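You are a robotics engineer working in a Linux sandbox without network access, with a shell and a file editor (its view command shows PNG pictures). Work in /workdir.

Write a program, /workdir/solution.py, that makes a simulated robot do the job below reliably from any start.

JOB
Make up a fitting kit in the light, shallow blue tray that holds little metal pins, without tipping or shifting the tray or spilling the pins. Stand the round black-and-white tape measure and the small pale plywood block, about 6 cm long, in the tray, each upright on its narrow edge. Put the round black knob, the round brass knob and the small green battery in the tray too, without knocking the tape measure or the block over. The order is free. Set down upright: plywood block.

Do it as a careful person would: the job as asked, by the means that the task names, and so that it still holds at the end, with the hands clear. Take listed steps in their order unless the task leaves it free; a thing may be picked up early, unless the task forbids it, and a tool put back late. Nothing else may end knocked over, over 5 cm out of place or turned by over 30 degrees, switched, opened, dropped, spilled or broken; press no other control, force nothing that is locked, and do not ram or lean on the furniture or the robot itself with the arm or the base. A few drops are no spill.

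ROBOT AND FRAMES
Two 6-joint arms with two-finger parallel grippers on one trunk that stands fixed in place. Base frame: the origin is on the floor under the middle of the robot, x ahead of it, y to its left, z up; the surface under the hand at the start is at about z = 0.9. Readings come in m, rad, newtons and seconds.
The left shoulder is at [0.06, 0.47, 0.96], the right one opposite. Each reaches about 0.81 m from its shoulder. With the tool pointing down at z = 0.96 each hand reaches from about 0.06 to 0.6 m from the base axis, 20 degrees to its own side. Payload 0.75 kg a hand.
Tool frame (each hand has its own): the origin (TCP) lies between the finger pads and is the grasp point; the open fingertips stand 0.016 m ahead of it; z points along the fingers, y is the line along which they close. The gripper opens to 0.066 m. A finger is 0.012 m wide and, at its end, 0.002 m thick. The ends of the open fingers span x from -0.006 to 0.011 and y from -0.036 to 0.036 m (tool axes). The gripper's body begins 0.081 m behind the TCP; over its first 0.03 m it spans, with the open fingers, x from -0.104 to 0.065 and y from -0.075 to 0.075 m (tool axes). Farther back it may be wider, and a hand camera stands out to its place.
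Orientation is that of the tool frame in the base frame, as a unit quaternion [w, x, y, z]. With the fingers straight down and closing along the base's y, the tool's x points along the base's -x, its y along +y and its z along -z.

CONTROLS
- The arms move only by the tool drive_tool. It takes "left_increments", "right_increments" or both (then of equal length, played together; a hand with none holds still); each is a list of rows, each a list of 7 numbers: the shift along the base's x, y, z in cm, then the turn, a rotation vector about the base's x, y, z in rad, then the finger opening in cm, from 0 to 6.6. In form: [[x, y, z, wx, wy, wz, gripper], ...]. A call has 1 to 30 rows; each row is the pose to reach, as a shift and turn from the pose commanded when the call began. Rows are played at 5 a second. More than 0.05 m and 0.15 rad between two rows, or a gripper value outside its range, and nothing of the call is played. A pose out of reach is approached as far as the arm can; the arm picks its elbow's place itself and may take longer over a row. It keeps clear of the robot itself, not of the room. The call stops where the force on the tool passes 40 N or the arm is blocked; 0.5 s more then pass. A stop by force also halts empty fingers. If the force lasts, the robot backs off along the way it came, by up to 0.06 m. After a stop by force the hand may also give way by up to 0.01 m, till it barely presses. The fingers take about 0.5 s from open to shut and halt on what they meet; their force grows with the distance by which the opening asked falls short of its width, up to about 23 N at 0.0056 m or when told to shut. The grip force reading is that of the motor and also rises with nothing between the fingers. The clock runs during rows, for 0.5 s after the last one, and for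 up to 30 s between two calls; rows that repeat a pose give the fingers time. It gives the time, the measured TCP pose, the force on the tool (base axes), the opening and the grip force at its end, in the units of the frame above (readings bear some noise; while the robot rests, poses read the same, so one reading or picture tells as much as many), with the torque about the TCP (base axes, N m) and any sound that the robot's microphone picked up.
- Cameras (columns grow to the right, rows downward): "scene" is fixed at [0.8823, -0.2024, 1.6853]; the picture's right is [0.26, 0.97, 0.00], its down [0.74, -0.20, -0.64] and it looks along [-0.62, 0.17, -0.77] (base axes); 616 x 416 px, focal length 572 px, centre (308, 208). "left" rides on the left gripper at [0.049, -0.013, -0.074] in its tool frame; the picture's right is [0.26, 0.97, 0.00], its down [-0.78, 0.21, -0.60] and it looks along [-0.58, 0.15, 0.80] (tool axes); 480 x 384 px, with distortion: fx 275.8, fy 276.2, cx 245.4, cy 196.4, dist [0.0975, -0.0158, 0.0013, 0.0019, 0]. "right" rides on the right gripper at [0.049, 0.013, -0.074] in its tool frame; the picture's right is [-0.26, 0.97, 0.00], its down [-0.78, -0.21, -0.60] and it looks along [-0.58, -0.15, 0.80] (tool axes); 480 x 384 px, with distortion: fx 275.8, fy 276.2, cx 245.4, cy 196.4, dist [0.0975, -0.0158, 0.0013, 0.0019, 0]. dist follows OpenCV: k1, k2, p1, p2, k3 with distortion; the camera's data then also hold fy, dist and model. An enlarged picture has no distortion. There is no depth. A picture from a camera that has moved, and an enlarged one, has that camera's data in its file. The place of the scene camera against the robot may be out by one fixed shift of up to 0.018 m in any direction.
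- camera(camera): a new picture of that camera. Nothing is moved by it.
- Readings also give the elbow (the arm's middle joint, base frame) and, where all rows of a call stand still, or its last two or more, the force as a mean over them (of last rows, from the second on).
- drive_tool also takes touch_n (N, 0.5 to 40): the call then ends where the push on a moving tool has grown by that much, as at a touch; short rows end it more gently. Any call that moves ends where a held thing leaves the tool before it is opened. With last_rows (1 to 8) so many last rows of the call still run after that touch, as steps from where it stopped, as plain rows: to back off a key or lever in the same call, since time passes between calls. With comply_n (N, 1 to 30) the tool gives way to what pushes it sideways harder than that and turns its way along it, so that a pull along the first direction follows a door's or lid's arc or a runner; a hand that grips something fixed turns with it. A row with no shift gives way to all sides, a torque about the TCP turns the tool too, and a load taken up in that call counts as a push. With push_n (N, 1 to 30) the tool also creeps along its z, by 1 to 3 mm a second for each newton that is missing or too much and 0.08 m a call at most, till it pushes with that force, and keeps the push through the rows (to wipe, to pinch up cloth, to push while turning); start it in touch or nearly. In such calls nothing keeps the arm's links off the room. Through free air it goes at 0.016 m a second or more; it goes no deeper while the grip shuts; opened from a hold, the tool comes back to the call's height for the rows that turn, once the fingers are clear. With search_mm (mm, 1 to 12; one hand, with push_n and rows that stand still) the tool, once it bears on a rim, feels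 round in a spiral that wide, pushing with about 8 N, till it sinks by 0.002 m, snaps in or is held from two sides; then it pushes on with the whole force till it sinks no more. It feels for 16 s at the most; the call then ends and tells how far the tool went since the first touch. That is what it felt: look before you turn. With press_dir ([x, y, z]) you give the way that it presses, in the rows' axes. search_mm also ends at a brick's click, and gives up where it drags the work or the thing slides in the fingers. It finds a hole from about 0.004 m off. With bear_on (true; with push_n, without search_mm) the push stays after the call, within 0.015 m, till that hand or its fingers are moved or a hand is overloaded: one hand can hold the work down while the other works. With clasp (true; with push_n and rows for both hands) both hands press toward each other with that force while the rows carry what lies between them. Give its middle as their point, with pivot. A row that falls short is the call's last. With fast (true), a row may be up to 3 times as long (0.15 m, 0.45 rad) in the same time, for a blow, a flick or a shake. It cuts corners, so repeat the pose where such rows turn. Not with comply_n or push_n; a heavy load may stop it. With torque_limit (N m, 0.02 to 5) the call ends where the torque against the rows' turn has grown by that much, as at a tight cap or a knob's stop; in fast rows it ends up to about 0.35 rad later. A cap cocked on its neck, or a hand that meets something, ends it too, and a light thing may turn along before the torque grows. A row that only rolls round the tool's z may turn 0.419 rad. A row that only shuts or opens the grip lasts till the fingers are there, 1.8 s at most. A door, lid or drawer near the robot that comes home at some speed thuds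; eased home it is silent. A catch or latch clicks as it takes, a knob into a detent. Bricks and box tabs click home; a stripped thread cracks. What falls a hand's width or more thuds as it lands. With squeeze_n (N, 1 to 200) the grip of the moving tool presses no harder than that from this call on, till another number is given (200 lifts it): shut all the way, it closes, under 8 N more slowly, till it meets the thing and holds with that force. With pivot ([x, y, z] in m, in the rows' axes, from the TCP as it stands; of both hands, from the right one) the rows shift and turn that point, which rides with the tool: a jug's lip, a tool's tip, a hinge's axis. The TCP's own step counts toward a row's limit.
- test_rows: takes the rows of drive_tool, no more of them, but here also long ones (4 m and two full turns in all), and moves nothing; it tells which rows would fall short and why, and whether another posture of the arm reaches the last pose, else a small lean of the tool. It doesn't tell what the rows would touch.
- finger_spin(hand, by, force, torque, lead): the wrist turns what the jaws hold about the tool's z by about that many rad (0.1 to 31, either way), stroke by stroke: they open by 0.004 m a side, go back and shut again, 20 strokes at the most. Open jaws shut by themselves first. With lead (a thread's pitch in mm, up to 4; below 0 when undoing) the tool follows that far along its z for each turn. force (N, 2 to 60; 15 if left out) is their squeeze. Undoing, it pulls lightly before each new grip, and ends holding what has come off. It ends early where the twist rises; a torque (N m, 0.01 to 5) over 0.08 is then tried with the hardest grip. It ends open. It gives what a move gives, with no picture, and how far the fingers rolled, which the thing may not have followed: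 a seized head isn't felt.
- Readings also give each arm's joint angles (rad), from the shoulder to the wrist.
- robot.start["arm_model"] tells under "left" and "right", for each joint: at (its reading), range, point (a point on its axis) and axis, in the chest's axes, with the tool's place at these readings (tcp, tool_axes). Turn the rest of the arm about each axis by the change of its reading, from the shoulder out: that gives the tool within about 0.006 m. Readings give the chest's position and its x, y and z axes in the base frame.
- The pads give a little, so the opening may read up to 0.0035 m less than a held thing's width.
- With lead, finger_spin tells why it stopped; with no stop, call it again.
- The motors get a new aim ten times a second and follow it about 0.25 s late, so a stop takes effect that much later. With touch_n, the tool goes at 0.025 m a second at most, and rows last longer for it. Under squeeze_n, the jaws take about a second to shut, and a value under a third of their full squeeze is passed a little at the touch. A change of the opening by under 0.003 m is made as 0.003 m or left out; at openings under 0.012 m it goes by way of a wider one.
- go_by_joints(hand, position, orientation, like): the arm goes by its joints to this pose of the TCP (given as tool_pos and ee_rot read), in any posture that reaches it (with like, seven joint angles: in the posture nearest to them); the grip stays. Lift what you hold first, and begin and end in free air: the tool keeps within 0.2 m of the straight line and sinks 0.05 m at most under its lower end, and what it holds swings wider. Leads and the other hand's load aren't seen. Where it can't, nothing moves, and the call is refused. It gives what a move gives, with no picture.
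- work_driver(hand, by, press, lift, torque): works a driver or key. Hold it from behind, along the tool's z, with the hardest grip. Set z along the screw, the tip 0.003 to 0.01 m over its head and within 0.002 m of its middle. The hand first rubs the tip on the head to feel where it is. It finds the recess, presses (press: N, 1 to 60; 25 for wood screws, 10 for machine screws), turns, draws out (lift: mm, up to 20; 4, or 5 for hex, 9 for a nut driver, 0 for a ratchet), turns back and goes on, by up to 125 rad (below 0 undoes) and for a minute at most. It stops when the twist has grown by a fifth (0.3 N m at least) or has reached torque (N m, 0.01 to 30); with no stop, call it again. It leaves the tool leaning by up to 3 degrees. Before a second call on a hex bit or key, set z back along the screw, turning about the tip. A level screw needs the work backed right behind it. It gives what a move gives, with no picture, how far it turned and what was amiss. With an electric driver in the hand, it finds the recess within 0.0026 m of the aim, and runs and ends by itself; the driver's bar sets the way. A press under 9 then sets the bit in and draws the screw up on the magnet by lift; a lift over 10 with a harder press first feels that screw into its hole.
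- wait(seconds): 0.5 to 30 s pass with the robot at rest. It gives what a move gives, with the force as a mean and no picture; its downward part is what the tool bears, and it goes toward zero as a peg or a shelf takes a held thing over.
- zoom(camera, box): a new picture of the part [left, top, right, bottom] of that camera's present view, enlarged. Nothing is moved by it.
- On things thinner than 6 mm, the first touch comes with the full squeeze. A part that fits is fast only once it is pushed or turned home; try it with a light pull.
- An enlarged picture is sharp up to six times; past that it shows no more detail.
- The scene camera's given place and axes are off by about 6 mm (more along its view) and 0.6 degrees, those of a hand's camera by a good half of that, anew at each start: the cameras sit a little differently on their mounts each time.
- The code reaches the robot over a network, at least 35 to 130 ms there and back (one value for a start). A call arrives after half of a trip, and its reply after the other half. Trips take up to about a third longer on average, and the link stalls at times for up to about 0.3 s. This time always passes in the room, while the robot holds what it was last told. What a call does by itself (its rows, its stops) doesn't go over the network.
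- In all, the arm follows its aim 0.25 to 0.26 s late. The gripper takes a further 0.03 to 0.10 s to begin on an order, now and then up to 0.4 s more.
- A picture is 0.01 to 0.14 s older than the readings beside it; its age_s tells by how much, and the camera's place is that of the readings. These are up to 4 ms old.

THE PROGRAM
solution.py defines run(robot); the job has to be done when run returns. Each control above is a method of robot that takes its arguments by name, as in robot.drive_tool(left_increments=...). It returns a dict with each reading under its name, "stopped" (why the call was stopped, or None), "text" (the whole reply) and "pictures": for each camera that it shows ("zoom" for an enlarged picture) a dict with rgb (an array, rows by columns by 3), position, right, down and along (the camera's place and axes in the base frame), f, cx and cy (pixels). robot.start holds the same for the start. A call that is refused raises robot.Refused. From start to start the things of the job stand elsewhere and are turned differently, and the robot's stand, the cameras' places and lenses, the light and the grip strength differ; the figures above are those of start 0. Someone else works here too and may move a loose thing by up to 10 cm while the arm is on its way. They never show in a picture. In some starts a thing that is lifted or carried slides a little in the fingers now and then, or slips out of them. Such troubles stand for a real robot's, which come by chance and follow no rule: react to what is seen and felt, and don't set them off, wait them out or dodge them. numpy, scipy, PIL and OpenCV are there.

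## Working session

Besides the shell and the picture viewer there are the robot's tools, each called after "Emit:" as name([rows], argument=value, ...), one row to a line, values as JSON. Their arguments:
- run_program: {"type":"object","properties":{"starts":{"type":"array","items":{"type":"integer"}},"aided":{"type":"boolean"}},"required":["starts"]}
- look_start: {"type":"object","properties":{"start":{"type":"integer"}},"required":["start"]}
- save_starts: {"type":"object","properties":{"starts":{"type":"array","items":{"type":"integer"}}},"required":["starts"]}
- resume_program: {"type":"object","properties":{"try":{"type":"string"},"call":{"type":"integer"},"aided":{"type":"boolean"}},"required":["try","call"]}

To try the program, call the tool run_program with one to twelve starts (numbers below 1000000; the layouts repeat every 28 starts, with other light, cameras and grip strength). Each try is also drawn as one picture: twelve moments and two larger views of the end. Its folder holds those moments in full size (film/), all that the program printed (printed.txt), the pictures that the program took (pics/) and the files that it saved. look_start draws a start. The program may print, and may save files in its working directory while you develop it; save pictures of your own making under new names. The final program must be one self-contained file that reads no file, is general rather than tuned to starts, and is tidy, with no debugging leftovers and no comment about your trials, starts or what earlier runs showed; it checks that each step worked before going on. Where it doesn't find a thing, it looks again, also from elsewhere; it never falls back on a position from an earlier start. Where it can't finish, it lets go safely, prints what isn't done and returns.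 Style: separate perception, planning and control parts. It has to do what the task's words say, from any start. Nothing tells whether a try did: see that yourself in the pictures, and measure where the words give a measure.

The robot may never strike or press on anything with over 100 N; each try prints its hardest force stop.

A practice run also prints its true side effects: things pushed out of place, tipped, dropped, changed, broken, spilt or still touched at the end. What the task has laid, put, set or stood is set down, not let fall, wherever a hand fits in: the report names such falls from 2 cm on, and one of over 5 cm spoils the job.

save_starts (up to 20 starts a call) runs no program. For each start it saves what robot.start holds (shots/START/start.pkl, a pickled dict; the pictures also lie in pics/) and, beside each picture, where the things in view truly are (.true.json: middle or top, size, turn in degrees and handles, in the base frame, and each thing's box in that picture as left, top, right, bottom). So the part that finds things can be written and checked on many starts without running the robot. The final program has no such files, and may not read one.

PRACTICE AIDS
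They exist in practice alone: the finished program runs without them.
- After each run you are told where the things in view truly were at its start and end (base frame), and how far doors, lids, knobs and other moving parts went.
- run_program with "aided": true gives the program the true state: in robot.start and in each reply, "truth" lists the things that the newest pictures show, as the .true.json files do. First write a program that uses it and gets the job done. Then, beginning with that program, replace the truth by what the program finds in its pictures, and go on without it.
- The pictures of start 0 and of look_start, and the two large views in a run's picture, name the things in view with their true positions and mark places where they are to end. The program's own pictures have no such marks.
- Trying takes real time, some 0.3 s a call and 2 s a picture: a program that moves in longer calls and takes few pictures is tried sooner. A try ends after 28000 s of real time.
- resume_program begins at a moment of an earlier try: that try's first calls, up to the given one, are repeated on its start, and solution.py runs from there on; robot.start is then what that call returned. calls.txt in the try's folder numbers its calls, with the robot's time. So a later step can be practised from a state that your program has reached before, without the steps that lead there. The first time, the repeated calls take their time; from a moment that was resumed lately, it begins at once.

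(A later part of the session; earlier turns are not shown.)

```bash
cd /workdir && cat src/50_plan.py
```

```text
# ======================================================================================
# Planning, part 1: clearances, grips and paths.
# Everything on the bench counts as a column, so a pose that is clear can be left straight up.
# Choices are ranked by a cost in which 1 is a slight risk and NO_GO or more rules them out.
# ======================================================================================

NO_GO = 100.0
STOPOVER_COST = 3.0
CLUTTER_HEIGHT = 24 * MM  # of the boards and other flat things that lie about
TALLEST = 70 * MM
HEADROOM = 22 * MM  # under a load, which may slide down in the fingers
HOVER = RIM_HEIGHT + 15 * MM
SIDE_PLAY = 5 * MM  # between each open finger and the thing
LEANS = np.arange(-35, 56, 5) * DEG


def risk(gap):
    return np.where(gap > 1 * MM, 8 * np.exp(-np.abs(gap) / (2.5 * MM)), NO_GO - gap / MM)


def least_gap(beside, above):
    return np.where((beside > 0) & (above > 0), np.hypot(beside, above), np.maximum(beside, above)).min(-1)


def gap_to_thing(points, shape, pose):
    local = (points - pose[..., None, :3, 3]) @ pose[..., :3, :3]
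    return least_gap(shape.flat_distance(local), local[..., 2] - shape.high[2])


def gap_to_tray(points, tray_pose, inside):
    margin = tray_margin(tray_pose, points)
    return least_gap(margin if inside else -margin - WALL, points[..., 2] - BENCH_Z - RIM_HEIGHT)


BODY_POINTS = 42


def hand_points(hand, opening):
    """Points that outline the hand in the tool's frame: first the body's, then the fingers'."""
    rail, _, camera, housing = ((part.corners.min(0), part.corners.max(0)) for part in HAND_BODIES[hand].parts)
    body = [grid(*map(np.linspace, high, low, counts))
            for (low, high), counts in ((rail, (3, 7, 1)), (camera, (2, 3, 2)), (housing, (3, 3, 1)))]
    blade = finger_pair(opening).parts[2].corners
    finger = np.vstack([*(np.linspace(blade[k], blade[k + 4], 11 if k % 2 else 5) for k in range(4)),
                        grid([30 * MM], [opening / 2, opening / 2 + 24 * MM], [-32 * MM])])
    return np.vstack([*body, finger, finger * [1, -1, 1]])


@dataclass(eq=False)
class Grip:
    """A way to hold a shape: the tool's pose and the open hand's outline, both in the shape's frame."""
    hand: str
    shape: Shape
    pose: np.ndarray
    points: np.ndarray
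    width: float
    cost: float

    @property
    def opening(self):
        return min(self.width + 2 * SIDE_PLAY, FULL_OPENING)

    def backed_off(self, share=1.0):
        """The tool's pose drawn back along the fingers; at a share of 1 they are well above the thing."""
        distance = (self.shape.high[2] - self.pose[2, 3] + 34 * MM) / max(-self.pose[2, 2], 0.7)
        return shifted(self.pose, -self.pose[:3, 2] * distance * share)

    @property
    def swept(self):
        """The hand's outline on its way in along the fingers."""
        return np.vstack([self.points + (self.backed_off(share) - self.pose)[:3, 3] for share in (0, 0.3, 0.65, 1)])

    def moved(self, pose):
        return replace(self, pose=pose @ self.pose, points=transform(pose, self.points))


@cache
def grips_on(shape):
    """Grips that close level across the shape, with every lean about the line of closing."""
    grips = []
    for quarter in {ROUND: [0], 1: [0, 2], 2: [0, 1, 2, 3]}[shape.symmetry]:
        across = 1 - quarter % 2
        width, hold = 2 * shape.high[across], shape.hold * (np.arange(3) != across)
        hold[2] = max(hold[2], 14 * MM, shape.high[2] - 24 * MM)
        if width < FULL_OPENING - 5 * MM:
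            for hand in HANDS:
                points = hand_points(hand, min(width + 2 * SIDE_PLAY, FULL_OPENING))
                for lean, axes in zip(LEANS, tool_axes(quarter * np.pi / 2, LEANS)):
                    pose = make_pose(hold - axes @ PAD, axes)
                    cost = 0.8 * (lean - 5 * DEG) ** 2 + max(width - 40 * MM, 0) / (8 * MM)
                    grips.append(Grip(hand, shape, pose, transform(pose, points), width, cost))
    return grips


def resting_pose(thing):
    """The thing's pose, made level unless it is plainly tilted."""
    if tilt_of(thing.pose) > 10 * DEG:
        return thing.pose
    axes = turn_about(2, yaw_of(thing.pose))
    return make_pose(transform(thing.pose, thing.shape.hold[None])[0] - axes @ thing.shape.hold, axes)


def plan_path(survey, hand, start, goal, points, obstacles, least_height):
    """Tool poses that lead from above the start to above the goal, as low as the obstacles allow.
    The wrist swings about the shoulder, on one of several arcs."""
    shoulder, hand_length = survey.kinematics[hand].shoulder, survey.kinematics[hand].hand
    ends = np.array([start, goal])
    wrists = ends[:, :3, 3] - ends[:, :3, 2] * hand_length - shoulder
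    yaws = bearing(wrists) + wrapped(yaw_of(ends) - bearing(wrists))
    leans = turn_about(2, -yaws) @ ends[:, :3, :3]
    shares, radii, bearings, heights, yaws = np.linspace(*np.c_[[0, 1], length(wrists[:, :2]), bearing(wrists), ends[:, 2, 3], yaws], 61).T
    axes = turn_about(2, yaws) @ [rotation(share * rotation_vector(leans[1] @ leans[0].T)) @ leans[0] for share in shares]
    for height, beside, above in ((least_height, 18 * MM, HEADROOM), (RIM_HEIGHT, 14 * MM, 17 * MM), (RIM_HEIGHT, 4 * MM, 10 * MM)):
        paths = []
        for bulge in np.array([0, -30, 30, -60, 60, -100, 100, -150]) * MM:
            outward = (radii + bulge * np.sin(np.pi * shares))[:, None] * np.c_[np.cos(bearings), np.sin(bearings)]
            poses = make_pose(np.c_[shoulder[:2] + outward + axes[:, :2, 2] * hand_length, heights], axes)
            swept = transform(poses, points)
            ground = np.full(swept.shape[:2], BENCH_Z + height)
            for thing in obstacles:
                over = thing.shape.flat_distance(transform(inverse(level_pose(thing.middle, yaw_of(thing.pose))), swept)) < beside
                ground[over] = np.maximum(ground[over], transform(thing.pose, thing.shape.corners)[:, 2].max())
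            needed = ndimage.maximum_filter1d(heights + np.maximum(ground + above - swept[..., 2], 0).max(1), 3)
            poses[:, 2, 3] = np.minimum(np.maximum.accumulate(needed), np.maximum.accumulate(needed[::-1])[::-1])
            joints = survey.joints_for(hand, poses)
            if survey.kinematics[hand].slack(joints).min() > -0.06 and np.abs(np.diff(joints, axis=0)).max() < 0.4:
                paths.append((poses[:, 2, 3].max() + 0.1 * abs(bulge), poses))
        if paths:
            return min(paths, key=lambda path: path[0])[1]
    return None


def viewing_poses(survey, hand, target):
    """Tool poses within reach, well above the bench, from which the target shows between the open fingers."""
    eye = survey.mounts[hand][:3, 3]
    sight = np.array([12, 0, 16]) * MM - eye
    turns, leans, distances = grid(np.arange(-75, 76, 15) * DEG, np.arange(-20, 36, 7) * DEG, np.arange(0.22, 0.37, 0.03)).T
    axes = tool_axes(bearing(target - survey.kinematics[hand].shoulder) + turns, leans)
    poses = make_pose(target - (axes @ (eye + distances[:, None] * sight / length(sight))[..., None])[..., 0], axes)
    return poses[(survey.slack(hand, poses) > 0.1) & (poses[:, 2, 3] > BENCH_Z + 0.125) & (poses[:, 0, 3] > 0.22)]


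def most_telling(survey, hand, poses, tray, pins):
    """The viewing pose that would tell most about the arm's errors and about the unseen part of the tray's floor."""
    unseen = pins.cells[::4, ::4][pins.seen[::4, ::4] == 0]
    worths = []
    for pose, joints in zip(poses, survey.joints_for(hand, poses)):
        eye = transform(inverse(tray.pose) @ pose, survey.mounts[hand][None, :3, 3])[0]
        noise = np.repeat([1 * MM, 0.4 * DEG], 3) * (length(eye) / 0.25) ** 2
        doubt = survey.doubt((hand, joints), tray.stay) / np.outer(noise, noise)
        worths.append(np.linalg.slogdet(np.eye(6) + doubt)[1] + 0.01 * (TRAY_WALLS.entry(eye, unseen) > 1).sum())
    return poses[np.argmax(worths)]


# ======================================================================================
# Planning, part 2: where in the tray each thing goes, in which grip and in what order.
# ======================================================================================

@dataclass(eq=False)
class Transfer:
    """One pick and place. The grip refers to `frame`, a pose within the thing's frame as it rests now."""
    thing: Thing
    frame: np.ndarray
    grip: Grip
    target: np.ndarray
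    into_tray: bool

    @property
    def source(self):
        return resting_pose(self.thing) @ self.frame


class Spots:
    """Ways to set one thing down: for each a grip, a pose, a cost and the outline of hand and thing."""

    def __init__(self, shape, grips, poses, costs):
        self.shape, self.grips, self.poses, self.costs = shape, grips, poses, costs
        outlines = np.array([np.vstack([grip.points, shape.ground_plan()]) for grip in grips_on(shape)])
        self.points = transform(poses, outlines[grips]).astype(np.float32)


@dataclass(eq=False)
class Step:
    """One thing's part in a layout, which is a list of steps in their order."""
    thing: Thing
    grip: Grip
    pose: np.ndarray
    cost: float


class LayoutSearch:
    """Looks for an order, and for each thing a grip and a pose in the tray, that all go together.
    A thing that has no place is left out."""

    def __init__(self, planner, things):
        self.planner, self.things, self.random = planner, things, planner.random
        self.fixed = [other for other in planner.lookout.resting() if other not in things]
        self.pick_costs = {thing: planner.pick_costs(thing)[1] for thing in things}

    def total(self, layout):
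        return sum(step.cost for step in layout) + NO_GO * (len(self.things) - len(layout))

    def grip_costs(self, thing, later=()):
        """What it costs to get the thing into each grip, at once or after a stopover, while the later things still wait."""
        costs = self.pick_costs[thing]
        counted = [True] + [other in self.fixed or other in later for other in self.planner.lookout.resting(thing)]
        barred = [(thing, grip.hand) in self.planner.no_stopover for grip in grips_on(thing.shape)]
        return np.minimum(costs[counted].sum(0).min(1), np.where(barred, NO_GO, STOPOVER_COST + costs[0].min()))

    def spots(self, thing, poses, chance):
        return self.planner.spots_among(thing, poses, self.fixed, self.grip_costs(thing), chance)

    def improve(self, order, spots, chosen, chances):
        """Move each thing in turn to its best spot among the others, by less and less chance."""
        for chance in chances:
            layout = []
            for rank, thing in enumerate(order):
                own = spots[thing]
                costs = own.costs + self.grip_costs(thing, order[rank + 1:])[own.grips]
                for step in layout:
                    costs += risk(gap_to_thing(own.points, step.thing.shape, np.float32(step.pose)))
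                    costs += 0.15 * (step.thing.must_stand and not thing.must_stand)
                hindrance = sum(risk(gap_to_thing(spots[other].points[chosen[other]], thing.shape, np.float32(own.poses)))
                                for other in order[rank + 1:] if other in chosen)
                best = chosen[thing] = np.argmin(costs + hindrance - chance * self.random.gumbel(size=len(costs)))
                layout.append(Step(thing, grips_on(thing.shape)[own.grips[best]], own.poses[best], costs[best]))
        return layout

    def refined(self, layout, shift, turn):
        spots = {step.thing: self.spots(step.thing, self.planner.scattered(step.pose, 150, shift, turn), 0.3) for step in layout}
        chosen = {step.thing: np.abs((spots[step.thing].poses - step.pose) * [1, 1, 1, 30]).sum((1, 2)).argmin()
                  for step in layout if len(spots[step.thing].costs)}
        return self.improve(list(chosen), spots, chosen, (0.1, 0, 0, 0))

    def best(self, earlier):
        """The earlier layout, adjusted, if it still serves; else the best of it and of many new drafts."""
        kept = self.refined(earlier, 4 * MM, 8 * DEG)
        if self.total(kept) < min(sum(step.cost for step in earlier) + 1, NO_GO):
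            return kept
        spots = {}
        for thing in self.things:
            places = self.random.uniform(-1, 1, (20000, 3)) * [*(TRAY_HALF - 15 * MM), np.pi]
            poses = level_pose(np.c_[places[:, :2], np.full(len(places), FLOOR_HEIGHT)], places[:, 2])
            spots[thing] = self.spots(thing, self.planner.lookout.tray.pose @ poses, 1.0)
        things = [thing for thing in self.things if len(spots[thing].costs)]
        drafts = [self.improve(list(self.random.permutation(things)), spots, {}, (1.0, 0.4, 0, 0)) for _ in range(2 * len(things) ** 2)]
        for count, shift, turn in ((4, 7 * MM, 14 * DEG), (2, 4 * MM, 8 * DEG)):
            drafts = [self.refined(draft, shift, turn) for draft in sorted(drafts, key=self.total)[:count]]
        return min([kept, *drafts], key=self.total)


class Planner:
    def __init__(self, survey, lookout):
        self.survey, self.lookout = survey, lookout
        self.random = np.random.default_rng(0)
        self.layout = []
        self.no_stopover = set()  # (thing, hand) for which no stopover could be found
        self.footholds = []  # points where things have been seen to rest on the bench

    def reach_cost(self, hand, poses):
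        slack = np.minimum(self.survey.slack(hand, poses), self.survey.slack(hand, shifted(poses, HOVER * UP)))
        return np.where(slack > 0, 1.5 * np.exp(-np.abs(slack) / 0.06), NO_GO)

    def hand_cost(self, grip, poses, inside, obstacles):
        """The cost of having the open hand in this grip, for each of these poses of the thing."""
        costs = self.reach_cost(grip.hand, poses @ grip.pose)
        usable = costs < NO_GO
        points = transform(poses[usable], grip.points)
        costs[usable] += (risk(gap_to_tray(points, self.lookout.tray.pose, inside))
                          + np.interp(points[:, :BODY_POINTS, 2].min(1) - BENCH_Z - CLUTTER_HEIGHT,
                                      np.array([-16, -15, 0, 4, 10]) * MM, [NO_GO, 12, 6, 1, 0])
                          + sum(risk(gap_to_thing(points, other.shape, other.pose)) for other in obstacles))
        return costs

    def pick_costs(self, thing):
        """The turns at which the thing looks the same; and for each grip and each such turn, the cost of picking
        it up: first by itself, and then what each of the other things adds to that."""
        obstacles = self.lookout.resting(thing)
        frames = level_pose((0, 0, 0), np.arange(thing.shape.symmetry) * 2 * np.pi / thing.shape.symmetry)
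        poses, inside = resting_pose(thing) @ frames, tray_margin(self.lookout.tray.pose, thing.middle) > 0
        costs = []
        for grip in grips_on(thing.shape):
            approach = transform(poses, grip.swept)
            twist = self.survey.joints_for(grip.hand, poses @ grip.pose)[:, 5]
            costs.append([self.hand_cost(grip, poses, inside, ()) + 0.03 * twist ** 2
                          + NO_GO * (self.survey.slack(grip.hand, poses @ grip.backed_off()) < 0),
                          *(risk(gap_to_thing(approach, other.shape, other.pose) - 2 * MM) for other in obstacles)])
        return frames, np.swapaxes(costs, 0, 1)

    def pin_room(self, shape, poses):
        return self.lookout.pins.room(self.lookout.tray.pose, transform(poses, shape.ground_plan(PIN_HEIGHT))).min(-1)

    def footing_cost(self, thing, poses, obstacles):
        """The cost of the thing's resting at these poses in the tray. Only what can't topple may lie on pins."""
        shape = thing.shape
        points = transform(poses, shape.ground_plan())
        on_pins = NO_GO if thing.must_stand else 5.0 if shape.symmetry == ROUND or shape.high[2] > 2 * shape.high[1] else 0.7
        return (np.minimum(risk(self.pin_room(shape, poses) + 0.9 * MM), on_pins)
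                + risk(tray_margin(self.lookout.tray.pose, points).min(-1))
                + sum(risk(gap_to_thing(points, other.shape, other.pose)) for other in obstacles))

    def luckiest(self, costs, count, chance):
        """The indices of about the cheapest, with a chance for others."""
        ranks = np.argsort(costs - chance * self.random.gumbel(size=len(costs)))[:count]
        return ranks[costs[ranks] < NO_GO]

    def spots_among(self, thing, poses, obstacles, grip_costs, chance):
        footing = self.footing_cost(thing, poses, obstacles)
        kept = self.luckiest(footing, 900, 2 * chance)
        grips = np.flatnonzero(grip_costs < NO_GO)
        costs = np.array([footing[kept] + grip.cost + self.hand_cost(grip, poses[kept], True, obstacles)
                          for grip in np.array(grips_on(thing.shape))[grips]]).reshape(len(grips), len(kept))
        rows, columns = np.divmod(self.luckiest((costs + grip_costs[grips, None]).ravel(), 900, chance), max(len(kept), 1))
        return Spots(thing.shape, grips[rows], poses[kept[columns]], costs[rows, columns])

    def scattered(self, pose, count, shift, turn):
        """The level pose itself, and others around it."""
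        steps = self.random.normal(size=(count, 3)) * self.random.random((count, 1)) * (np.arange(count) > 0)[:, None]
        return level_pose(pose[:3, 3] + steps * [shift, shift, 0], yaw_of(pose) + steps[:, 2] * turn)

    def stopover(self, thing, next_grips):
        """A transfer to a free place on the bench, after which the thing can be taken in one of the next grips.
        If those are grips on its upright stance and it lies now, the transfer also stands it up."""
        shape, others, bench = next_grips[0].shape, self.lookout.resting(thing), self.lookout.bench_map()
        sides = ConvexHull(np.vstack([transform(self.lookout.tray.pose, TRAY_WALLS.corners), *self.footholds])[:, :2]).equations
        places = self.random.uniform([*WORK_AREA[:, :2].min(0) - WORK_SPAN, -np.pi], [*WORK_AREA[:, :2].max(0), np.pi], (30000, 3))
        places = places[(places[:, :2] @ sides[:, :2].T + sides[:, 2]).max(1) < 0]
        poses = level_pose(np.c_[places[:, :2], np.full(len(places), BENCH_Z)], places[:, 2])
        points = transform(poses, shape.ground_plan())
        room = np.maximum(bench.room(np.eye(4), points), 25 * MM - thing.shape.flat_distance(transform(inverse(thing.pose), points)))
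        costs = (risk(room.min(-1) / 2 - 2 * MM) + risk(gap_to_tray(points, self.lookout.tray.pose, False) / 3)
                 + sum(risk(gap_to_thing(points, other.shape, other.pose) / 3) for other in others)
                 + 2 * length(poses[:, :3, 3] - thing.middle) + 2 * length(poses[:, :3, 3] - self.lookout.tray.middle) + 3 * places[:, 0])
        kept = self.luckiest(costs, 800, 0.7)
        poses, costs = poses[kept], costs[kept]
        costs += np.min([self.hand_cost(replace(grip, points=grip.swept), poses, False, others) for grip in next_grips], axis=0)
        frames, picks = self.pick_costs(thing)
        frame = np.eye(4) if shape is thing.shape else thing.shape.upright
        options = []
        for grip, pick in zip(grips_on(thing.shape), picks.sum(0)):
            grip = replace(grip.moved(inverse(frame)), shape=shape)
            if len(poses) and pick.min() < NO_GO and grip.pose[2, 2] < -0.55:
                totals = costs + pick.min() + grip.cost + self.hand_cost(grip, poses, False, others)
                options.append((totals.min(), Transfer(thing, frames[pick.argmin()] @ frame, grip, poses[totals.argmin()], False)))
        cost, transfer = min(options, key=lambda option: option[0], default=(NO_GO, None))
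        return transfer if cost < NO_GO else None

    def next_transfer(self, things):
        """What to do next toward having these things in the tray; None if nothing can be done for any."""
        for thing in things:
            if thing.must_stand and thing.shape is not thing.stances[0]:
                transfer = self.stopover(thing, [grip for grip in grips_on(thing.stances[0]) if grip.cost < 0.01])
                if transfer:
                    return transfer
        things = [thing for thing in things if grips_on(thing.shape) and (thing.shape is thing.stances[0] or not thing.must_stand)]
        while things:
            self.layout = LayoutSearch(self, things).best([step for step in self.layout if step.thing in things])
            if not self.layout:
                break
            thing, grip, target = self.layout[0].thing, self.layout[0].grip, self.layout[0].pose
            frames, costs = self.pick_costs(thing)
            least, costs = costs[0].min(), costs.sum(0)[grips_on(thing.shape).index(grip)]
            if costs.min() < (NO_GO if (thing, grip.hand) in self.no_stopover else least + STOPOVER_COST):
                return Transfer(thing, frames[costs.argmin()], grip, target, True)
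            if (thing, grip.hand) in self.no_stopover:
                things.remove(thing)
            elif transfer := self.stopover(thing, [grip]):
                return transfer
            self.no_stopover.add((thing, grip.hand))
        return None

    def landing(self, transfer, load_pose):
        """The tool's pose for setting the load down at or near the target, as it sits in the fingers now:
        level if the arm can manage that, else on an edge. None if it can't be done there."""
        grip, others = transfer.grip, self.lookout.resting()
        poses = self.scattered(transfer.target, 200, 4 * MM, 6 * DEG)
        costs = length(poses[:, :3, 3] - transfer.target[:3, 3]) / (4 * MM) + np.abs(wrapped(yaw_of(poses) - yaw_of(poses[0]))) / (8 * DEG)
        if transfer.into_tray:
            costs += self.footing_cost(transfer.thing, poses, others)
            poses[:, 2, 3] += PIN_HEIGHT * (self.pin_room(grip.shape, poses) < 0.5 * MM)
        else:
            costs += sum(risk(gap_to_thing(transform(poses, grip.shape.ground_plan()), other.shape, other.pose)) for other in others)
        slide = inverse(grip.pose @ load_pose)
        options = []
        for swing in np.linspace(0, 1, 5)[:, None] * rotation_vector(slide[:3, :3].T):
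            tilt = make_pose(-(grip.shape.corners @ rotation(swing)[2]).min() * UP, rotation(swing))
            held = grip.moved(tilt @ slide)
            held = held.moved(make_pose(max(1.5 * MM - held.points[:, 2].min(), 0) * UP))
            totals = costs + (length(swing) / (6 * DEG)) ** 2 + self.hand_cost(held, poses, transfer.into_tray, others)
            options.append((totals.min(), poses[totals.argmin()] @ held.pose))
        cost, pose = min(options, key=lambda option: option[0])
        return pose if cost < NO_GO else None
```

```bash
cd /workdir && cat src/40_lookout.py src/30_survey.py
```

```text
# ======================================================================================
# Perception, part 3: taking pictures and keeping track of the tray, its pins and the things.
# ======================================================================================

WORK_AREA = grid([0.34, 0.6], [0.0, 0.26, -0.26, 0.52, -0.52], [BENCH_Z])  # centres of squares that cover the arms' reach
WORK_SPAN = 0.13
GOOD_MATCH, FAIR_MATCH = 0.72, 0.45
LEVEL_SPREAD = [0.05, 0.05, 0.3 * MM, 0.2 * DEG, 0.2 * DEG, 0.5]
LOOSE_SPREAD = [0.05, 0.05, 4 * MM, 6 * DEG, 6 * DEG, 0.5]
NUDGE_SPREAD = [1.5 * MM, 1.5 * MM, 0.3 * MM, 0.2 * DEG, 0.2 * DEG, 0.8 * DEG]
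SET_DOWN_SPREAD = [3 * MM, 3 * MM, 1.5 * MM, 4 * DEG, 4 * DEG, 4 * DEG]
SLIDE_SPREAD = [4 * MM, 0.5 * MM, 4 * MM, 1 * DEG, 7 * DEG, 1.5 * DEG]  # in the tool's axes
LEAST_DOUBT = np.diag(np.square([0.7 * MM] * 3 + [0.7 * DEG] * 3))
PAD = np.array([2.5, 0, 6]) * MM  # the middle of the finger pads in the tool's frame
TRAY_WALLS = tray_walls()
HAND_BODIES = {hand: hand_body(hand) for hand in HANDS}


def bench_colour_of(picture):
    pixels = picture["rgb"][::2, ::2].reshape(-1, 3).astype(float)
    warm = pixels[(pixels[:, 0] > pixels[:, 2]) & (pixels[:, 2] > 0.65 * pixels[:, 0])]
    pixels = warm if len(warm) > 1000 else pixels
    ranked = pixels[np.argsort(pixels.sum(1))]
    return np.median(ranked[int(0.6 * len(ranked)):int(0.9 * len(ranked))], axis=0)


def best_fit(view, shape, guess, doubt, others):
    """Fit from the guess and, unless that is plainly right, also from either side of it."""
    units = np.repeat([1, shape.radius], 3)
    variances, directions = np.linalg.eigh(doubt * np.outer(units, units))
    spreads = np.sqrt(np.maximum(variances, 0))
    starts = [np.zeros(6)] + [side * spreads[k] * directions[:, k] / units
                              for k in (5, 4, 3) for side in (1.3, -1.3) if spreads[k] > 2.5 * MM]
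    best = None
    for twist in starts:
        match = fit_shape(view, shape, twisted(guess, twist), doubt, others, np.clip(2 * spreads[-1], 3 * MM, 0.3 * shape.radius))
        if spreads[-1] > 2.5 * MM:
            match = fit_shape(view, shape, match.pose, doubt, others, 0.07 * shape.radius)
        if best is None or match.quality > best.quality + 0.01:
            best = match
        if best.support > 0.96:
            break
    return best


def tray_margin(tray_pose, points):
    """How far the points are inside the tray's walls, seen from above."""
    local = (points - tray_pose[:3, 3]) @ tray_pose[:3, :2]
    return np.minimum(TRAY_HALF[0] - np.abs(local[..., 0]), TRAY_HALF[1] - np.abs(local[..., 1])) - WALL


class FloorMap:
    """What lies on a level patch of ground, cell by cell, as far as pictures have shown it."""

    def __init__(self, half_size, height, step):
        self.step, self.half_size = step, np.array(half_size)
        ranges = [np.arange(-half, half + step / 2, step) for half in half_size]
        self.cells = grid(*ranges, [height]).reshape(len(ranges[0]), -1, 3)
        self.seen, self.marked = np.zeros((2,) + self.cells.shape[:2])
        self.distances = np.zeros(self.cells.shape[:2])

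    def update(self, view, pose, others, find_marks):
        """Add a picture. The newer and the sharper it is, the more it counts."""
        points = transform(pose, self.cells)
        shows = view.shows(points.reshape(-1, 3), others).reshape(self.seen.shape)
        shows = ndimage.binary_erosion(shows, iterations=2, border_value=1)
        marks = find_marks(view.sample(view.project(points)), shows)
        rays = points[shows] - view.eye
        weights = np.minimum(view.focal[0] * self.step * rays[:, 2] ** 2 / length(rays) ** 3, 1) ** 2
        self.seen[shows] = 0.8 * self.seen[shows] + weights
        self.marked[shows] = 0.8 * self.marked[shows] + weights * marks[shows]
        doubtful = ndimage.binary_opening(self.marked > 0.35 * self.seen) | ndimage.binary_erosion(self.seen == 0, iterations=8)
        self.distances = ndimage.distance_transform_edt(np.pad(~doubtful, 1, constant_values=doubtful.any()))[1:-1, 1:-1] * self.step

    def room(self, pose, points):
        """How far the points are from anything that lies there, or might lie there unseen."""
        local = (points - pose[:3, 3]) @ pose[:3, :2]
        cells = np.clip(np.round((local + self.half_size) / self.step), 0, np.array(self.seen.shape) - 1).astype(int)
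        return self.distances[cells[..., 0], cells[..., 1]]


def find_pins(colours, shows):
    """Pins are sharp-edged specks, paler or greyer than the smooth blue floor around them."""
    red = colours[..., 0][tuple(ndimage.distance_transform_edt(~shows, return_distances=False, return_indices=True))]
    floor = ndimage.grey_opening(ndimage.grey_closing(red, 3), 17)
    edges = ndimage.gaussian_gradient_magnitude(np.log(red + 0.08), 0.8) > 0.09
    return (red > 1.5 * floor + 0.1) | (ndimage.binary_closing(edges, iterations=3) & (red > floor))


def find_clutter(colours, shows):
    """Anything that is not the bench's colour, and the edges of boards that are."""
    edges = ndimage.gaussian_gradient_magnitude(np.log(colours.mean(-1) + 0.05), 0.8) > 0.055
    return ndimage.binary_dilation(edges & shows) | ~has_colour(colours, "wood")


class Lookout:
    def __init__(self, robot, survey, arms):
        self.robot, self.survey, self.arms = robot, survey, arms
        self.tray, self.things = Thing("tray", [tray_shape()]), kit_things()
        self.pins = FloorMap(TRAY_HALF - 5 * MM, FLOOR_HEIGHT + 3 * MM, 1 * MM)
        self.bench_colours = {camera: bench_colour_of(robot.start["pictures"][camera]) for camera in ("scene", *HANDS)}
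        self.finger_support = dict.fromkeys(HANDS, 0.5)
        self.overview = View(robot.start["pictures"]["scene"], self.bench_colours["scene"], survey.scene_pose)

    def resting(self, apart_from=None):
        return [thing for thing in self.things if thing.stay and thing is not apart_from]

    def in_tray(self, thing):
        return bool(thing.stay and tray_margin(self.tray.pose, thing.middle) > 4 * MM
                    and tray_margin(self.tray.pose, transform(thing.pose, thing.shape.corners)).min() > -WALL)

    def occluders(self, thing):
        walls = [(TRAY_WALLS, self.tray.pose)] if self.tray.stay and thing is not self.tray else []
        loads = [(arm.load.shape, arm.pose @ arm.load_pose) for arm in self.arms.values() if arm.load not in (None, thing)]
        return walls + loads + [(other.shape, other.pose) for other in self.resting(thing)]

    def view_of(self, picture, camera):
        source = (camera, self.arms[camera].joints if camera in HANDS else None)
        fixtures = [(finger_pair(arm.width), arm.pose) for arm in self.arms.values()]
        for hand, arm in self.arms.items():
            if hand != camera:
                fixtures += [(HAND_BODIES[hand], arm.pose), (arm_links(*arm.kinematics.chain(arm.joints)[1][1:4]), np.eye(4))]
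        return View(picture, self.bench_colours[camera], self.survey.camera_pose(source), source, fixtures)

    def hand_view(self, hand):
        """A new picture from the hand. Where the open fingers show well, they tell how the camera is mounted."""
        picture = self.robot.camera(camera=hand)["pictures"][hand]
        if self.arms[hand].width > FULL_OPENING - 2 * MM:
            view = View(picture, self.bench_colours[hand], self.survey.mounts[hand])
            doubt = np.diag(np.square([3 * MM] * 3 + [0.15 * DEG] * 3))
            match = best_fit(view, finger_pair(self.arms[hand].width), np.eye(4), doubt, ())
            if match.support > self.finger_support[hand] + 0.02:
                self.finger_support[hand], self.survey.mounts[hand] = match.support, inverse(match.pose) @ view.pose
        return self.view_of(picture, hand)

    def scene_view(self, centre, span):
        """An enlarged scene picture of what is within `span` of the centre; None if that is out of its sight."""
        self.overview.pose = self.survey.camera_pose(("scene", None))
        pixels, size = self.overview.project(centre + grid([-span, span], [-span, span], [-0.01, 0.06])), self.overview.size
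        low, high = np.maximum(pixels.min(0), 0), np.minimum(pixels.max(0), size)
        if (high - low < 10).any():
            return None
        extent = np.round(size * max(((high - low) / size).max(), 1 / 5.5))
        corner = np.clip(np.round((low + high - extent) / 2), 0, size - extent)
        reply = self.robot.zoom(camera="scene", box=[int(edge) for edge in (*corner, *(corner + extent))])
        return self.view_of(reply["pictures"]["zoom"], "scene")

    def close_up(self, shape, pose):
        return self.scene_view(pose[:3, 3], shape.radius + 0.01)

    def settle_on(self, thing, view, match, level):
        """Begin a new stay of the thing where the match has it."""
        inside = thing is not self.tray and self.tray.stay and tray_margin(self.tray.pose, match.pose[:3, 3]) > 0
        if thing is self.tray and thing.stay and match.pose[:3, 0] @ thing.pose[:3, 0] < 0:
            match.pose = match.pose @ level_pose((0, 0, 0), np.pi)
        expected = level_pose([*match.pose[:2, 3], BENCH_Z + (FLOOR_HEIGHT if inside else 0)], yaw_of(match.pose))
        thing.shape = match.shape
        thing.stay = self.survey.begin_stay(expected, LEVEL_SPREAD if level or thing is self.tray else LOOSE_SPREAD)
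        self.survey.add(view, thing.stay, match)

    def confirm(self, thing, view, may_have_moved=True):
        """Whether the thing shows about where it should be; None if the picture can't tell."""
        others = self.occluders(thing)
        if view is None or view.pixels_per_metre(thing.middle) * thing.shape.radius < 20:
            return None
        view.pose = self.survey.camera_pose(view.source)
        if view.outline(thing.shape, thing.pose, others).share_in_view < 0.4:
            return None
        doubt = self.survey.doubt(view.source, thing.stay) + LEAST_DOUBT
        match = best_fit(view, thing.shape, thing.pose, 3 * doubt, others)
        if match.quality < GOOD_MATCH:
            return None if match.quality > FAIR_MATCH and thing is not self.tray and self.in_tray(thing) else False
        misfit = twist_between(thing.pose, match.pose)
        if misfit @ np.linalg.solve(doubt + match_doubt(view, match), misfit) < 30:
            self.survey.add(view, thing.stay, match)
        elif may_have_moved:
            self.settle_on(thing, view, match, level=False)
        return True

    def search(self, thing, places, span, level=False):
        """Look for the thing around the centre of each (view, centre); with `level`, only upright on the bench."""
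        others, stances = self.occluders(thing), thing.stances[:1] if level else thing.stances
        finds = [(match, view) for view, centre in places if view for match in search_for_shape(view, stances, centre, span, others)]
        checked = []
        for match, view in sorted(finds, key=lambda find: -find[0].quality)[:4]:
            if match.quality < 0.4 or (checked and checked[0][0].quality > max(0.9, match.quality)):
                break
            if view.source[0] == "scene":
                view = self.close_up(match.shape, match.pose) or view
            checked.append((best_fit(view, match.shape, match.pose, FOUND_DOUBT if level else TUMBLED_DOUBT, others), view))
        match, view = max(checked, key=lambda find: find[0].quality, default=(None, None))
        if match is None or match.quality < GOOD_MATCH or match.share_in_view < 0.45:
            return False
        self.settle_on(thing, view, match, level)
        return True

    def search_bench(self, things, level=False):
        """Look for these things all over the work area with the scene camera."""
        places = [(self.scene_view(centre, WORK_SPAN + 0.05), centre) for centre in WORK_AREA] if things else []
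        return [thing for thing in things if not self.search(thing, places, WORK_SPAN, level)]

    def track(self, thing, hand_view=None):
        """Bring a thing's pose up to date; gives whether it is still where it was, as far as can be told.
        With a hand in the way, a small thing is not searched for, and is reported missing from a place only once."""
        shape, stay = thing.shape, thing.stay
        scene_view = self.close_up(shape, stay.pose)
        verdicts = [self.confirm(thing, scene_view)]
        verdicts.append(self.confirm(thing, hand_view, may_have_moved=not verdicts[0]))
        if thing is self.tray:
            for view, verdict in zip((scene_view, hand_view), verdicts):
                if verdict:
                    self.pins.update(view, thing.pose, self.occluders(None), find_pins)
        if False in verdicts and True not in verdicts:
            stay.confirmed, stay.misses = False, stay.misses + 1
            centre = np.append(stay.pose[:2, 3], BENCH_Z)
            if hand_view is None or thing is self.tray:
                self.search(thing, [(self.scene_view(centre, WORK_SPAN + shape.radius), centre), (hand_view, centre)], WORK_SPAN)
            if thing.stay is stay:
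                return stay.misses > 1
        change = twist_between(stay.pose, thing.pose) * np.repeat([1, 0 if shape.symmetry == ROUND else shape.radius], 3)
        return thing.shape is shape and length(change) < 5 * MM

    def track_all(self, hand=None):
        """Track the tray and every resting thing; gives those that are no longer where they were."""
        hand_view = self.hand_view(hand) if hand else None
        return [thing for thing in (self.tray, *self.resting()) if not self.track(thing, hand_view)]

    def track_load(self, arm):
        """See how the thing sits in the fingers now, since it may have slid or swung."""
        shape, pose = arm.load.shape, arm.pose @ arm.load_pose
        to_load = lever(pose[:3, 3] - transform(arm.pose, PAD[None])[0]) @ np.kron(np.eye(2), arm.pose[:3, :3])
        doubt = to_load @ np.diag(np.square(SLIDE_SPREAD)) @ to_load.T
        hand_view, others = self.hand_view(arm.hand), self.occluders(arm.load)
        for view in filter(None, (self.close_up(shape, pose), hand_view)):
            match = best_fit(view, shape, pose, doubt + LEAST_DOUBT, others)
            if match.support > GOOD_MATCH and match.share_in_view > 0.2:
                gain = doubt @ np.linalg.inv(doubt + match_doubt(view, match) + LEAST_DOUBT * (view is not hand_view))
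                pose, doubt = twisted(pose, gain @ twist_between(pose, match.pose)), doubt - gain @ doubt
        arm.load_pose = inverse(arm.pose) @ pose

    def expect(self, thing, shape, pose):
        """Note that the thing has been let go at this pose, and that the tray may have felt it."""
        thing.shape, thing.stay = shape, self.survey.begin_stay(pose, SET_DOWN_SPREAD)
        tray_pose = level_pose([*self.tray.pose[:2, 3], BENCH_Z], yaw_of(self.tray.pose))
        self.tray.stay = self.survey.begin_stay(tray_pose, NUDGE_SPREAD)

    def bench_map(self):
        """What lies on the bench, in the base frame."""
        bench = FloorMap(np.abs(WORK_AREA[:, :2]).max(0), BENCH_Z, 2.5 * MM)
        for centre in WORK_AREA[:3]:
            view = self.scene_view(centre + [0.05, 0, 0], WORK_SPAN + 0.05)
            if view:
                bench.update(view, np.eye(4), self.occluders(None), find_clutter)
        return bench


# ======================================================================================
# Perception, part 2: one least-squares estimate from all sightings.
# The unknowns are the things' poses, the scene camera's error and, for each arm, the
# offsets of its joint readings, a shift of its base and a twist of its tool.
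# ======================================================================================

@dataclass(eq=False)
class Stay:
    """A thing's pose for as long as nothing moves it, and what was expected of it beforehand."""
    pose: np.ndarray
    expected: np.ndarray
    spread: np.ndarray
    confirmed: bool = False
    misses: int = 0  # how often it has failed to show there


@dataclass(eq=False)
class Sighting:
    source: tuple
    stay: Stay
    in_camera: np.ndarray
    weight: np.ndarray


def camera_pose_of(picture):
    axes = np.c_[picture["right"], picture["down"], picture["along"]]
    return make_pose(picture["position"], Rotation.from_matrix(axes).as_matrix())


def match_doubt(view, match):
    """The covariance of a match's twist, with an allowance for outlines that are slightly off."""
    ray, share = match.pose[:3, 3] - view.eye, 0.4 * MM / match.shape.radius
    allowance = block_diag(np.outer(ray, ray) * share ** 2 + np.eye(3) * (0.4 * MM) ** 2, np.eye(3) * share ** 2)
    return np.linalg.inv(match.information + np.eye(6)) + allowance


class Survey:
    SCENE_SPREAD = [9, 9, 9, 7, 7, 7]  # mm and mrad
    ARM_SPREAD = [20, 9, 12, 60, 35, 48, 5, 5, 4, 1, 1, 2, 4, 4, 1]
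    SLOTS = {"scene": slice(0, 6), "left": slice(6, 21), "right": slice(21, 36)}

    def __init__(self, start):
        self.kinematics = {hand: Kinematics(start, hand) for hand in HANDS}
        self.scene_pose = camera_pose_of(start["pictures"]["scene"])
        self.errors = np.zeros(36)
        self.prior = np.diag((np.array(self.SCENE_SPREAD + 2 * self.ARM_SPREAD) * 1e-3) ** -2)
        self.mounts = {}
        for hand, kinematics in self.kinematics.items():
            tool = kinematics.forward(kinematics.from_reading(start[f"{hand}_joint angles"]))
            self.mounts[hand] = inverse(tool) @ camera_pose_of(start["pictures"][hand])
            working = make_pose(kinematics.shoulder * [1, 0.4, 1] + [0.35, 0, 0.05], tool_axes(0, 0))
            tip = self.slopes((hand, kinematics.solve(working)), working[:3, 3])[:3]
            self.prior += tip.T @ tip / (5 * MM) ** 2  # the errors turn the hand much more than they shift its tip
        self.stays, self.sightings = [], []
        self.covariance = np.linalg.inv(self.prior)

    def tool_pose(self, hand, joints):
        """Where the tool truly is at these joint readings."""
        error = self.errors[self.SLOTS[hand]]
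        return shifted(self.kinematics[hand].forward(joints + error[:6]), error[6:9]) @ twisted(np.eye(4), error[9:])

    def joints_for(self, hand, poses):
        """The joint readings at which the tool truly is at these poses."""
        error = self.errors[self.SLOTS[hand]]
        return self.kinematics[hand].solve(shifted(poses @ inverse(twisted(np.eye(4), error[9:])), -error[6:9])) - error[:6]

    def slack(self, hand, poses):
        return self.kinematics[hand].slack(self.joints_for(hand, poses))

    def camera_pose(self, source):
        camera, joints = source
        if camera == "scene":
            return twisted(self.scene_pose, self.errors[:6])
        return self.tool_pose(camera, joints) @ self.mounts[camera]

    def slopes(self, source, point):
        """How each error twists something at the point that is fixed to this camera."""
        camera, joints = source
        slopes = np.zeros((6, len(self.errors)))
        if camera == "scene":
            slopes[:, :6] = lever(point - self.scene_pose[:3, 3])
        else:
            tool, points, axes = self.kinematics[camera].chain(joints + self.errors[self.SLOTS[camera]][:6])
            slopes[:, self.SLOTS[camera]] = np.c_[np.c_[np.cross(axes, point - points), axes].T, np.eye(6, 3),
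                                                  lever(point - tool[:3, 3]) @ np.kron(np.eye(2), tool[:3, :3])]
        return slopes

    def misfit_slopes(self, source, stay):
        own = np.zeros((6, 6 * len(self.stays)))
        own[:, 6 * self.stays.index(stay):][:, :6] = -np.eye(6)
        return np.c_[self.slopes(source, stay.pose[:3, 3]), own]

    def doubt(self, source, stay):
        """The covariance of the twist by which the stay may seem off to this camera."""
        slopes = self.misfit_slopes(source, stay)
        return slopes @ self.covariance @ slopes.T

    def begin_stay(self, pose, spread):
        self.stays.append(Stay(pose, pose, np.array(spread)))
        self.covariance = block_diag(self.covariance, np.diag(np.square(spread)))
        return self.stays[-1]

    def add(self, view, stay, match):
        """Take in a match, in place of any that the same picture gave before."""
        self.sightings = [old for old in self.sightings if old.source is not view.source or old.stay is not stay]
        self.sightings.append(Sighting(view.source, stay, inverse(view.pose) @ match.pose, np.linalg.inv(match_doubt(view, match))))
        for attempt in range(8):
            if self.improve(trusted=self.sightings[-1] if attempt < 2 else None) < 1e-4 and attempt > 1:
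                break
        view.pose, stay.confirmed = self.camera_pose(view.source), True

    def improve(self, trusted):
        """One Gauss-Newton step in which sightings that fit badly, but for the trusted one, count less."""
        normal = block_diag(self.prior, *(np.diag(stay.spread ** -2.0) for stay in self.stays))
        gradient = normal @ np.concatenate([self.errors, *(twist_between(stay.expected, stay.pose) for stay in self.stays)])
        for sighting in self.sightings:
            misfit = twist_between(sighting.stay.pose, self.camera_pose(sighting.source) @ sighting.in_camera)
            weight = sighting.weight / (1 if sighting is trusted else 1 + (misfit @ sighting.weight @ misfit / 20) ** 1.5)
            slopes = self.misfit_slopes(sighting.source, sighting.stay)
            used = np.flatnonzero(slopes.any(0))
            normal[np.ix_(used, used)] += slopes[:, used].T @ weight @ slopes[:, used]
            gradient += slopes.T @ weight @ misfit
        self.covariance = np.linalg.inv(normal)
        step = -self.covariance @ gradient
        self.errors += step[:len(self.errors)]
        for stay, twist in zip(self.stays, step[len(self.errors):].reshape(-1, 6)):
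            stay.pose = twisted(stay.pose, twist)
        return np.abs(step).max()
```

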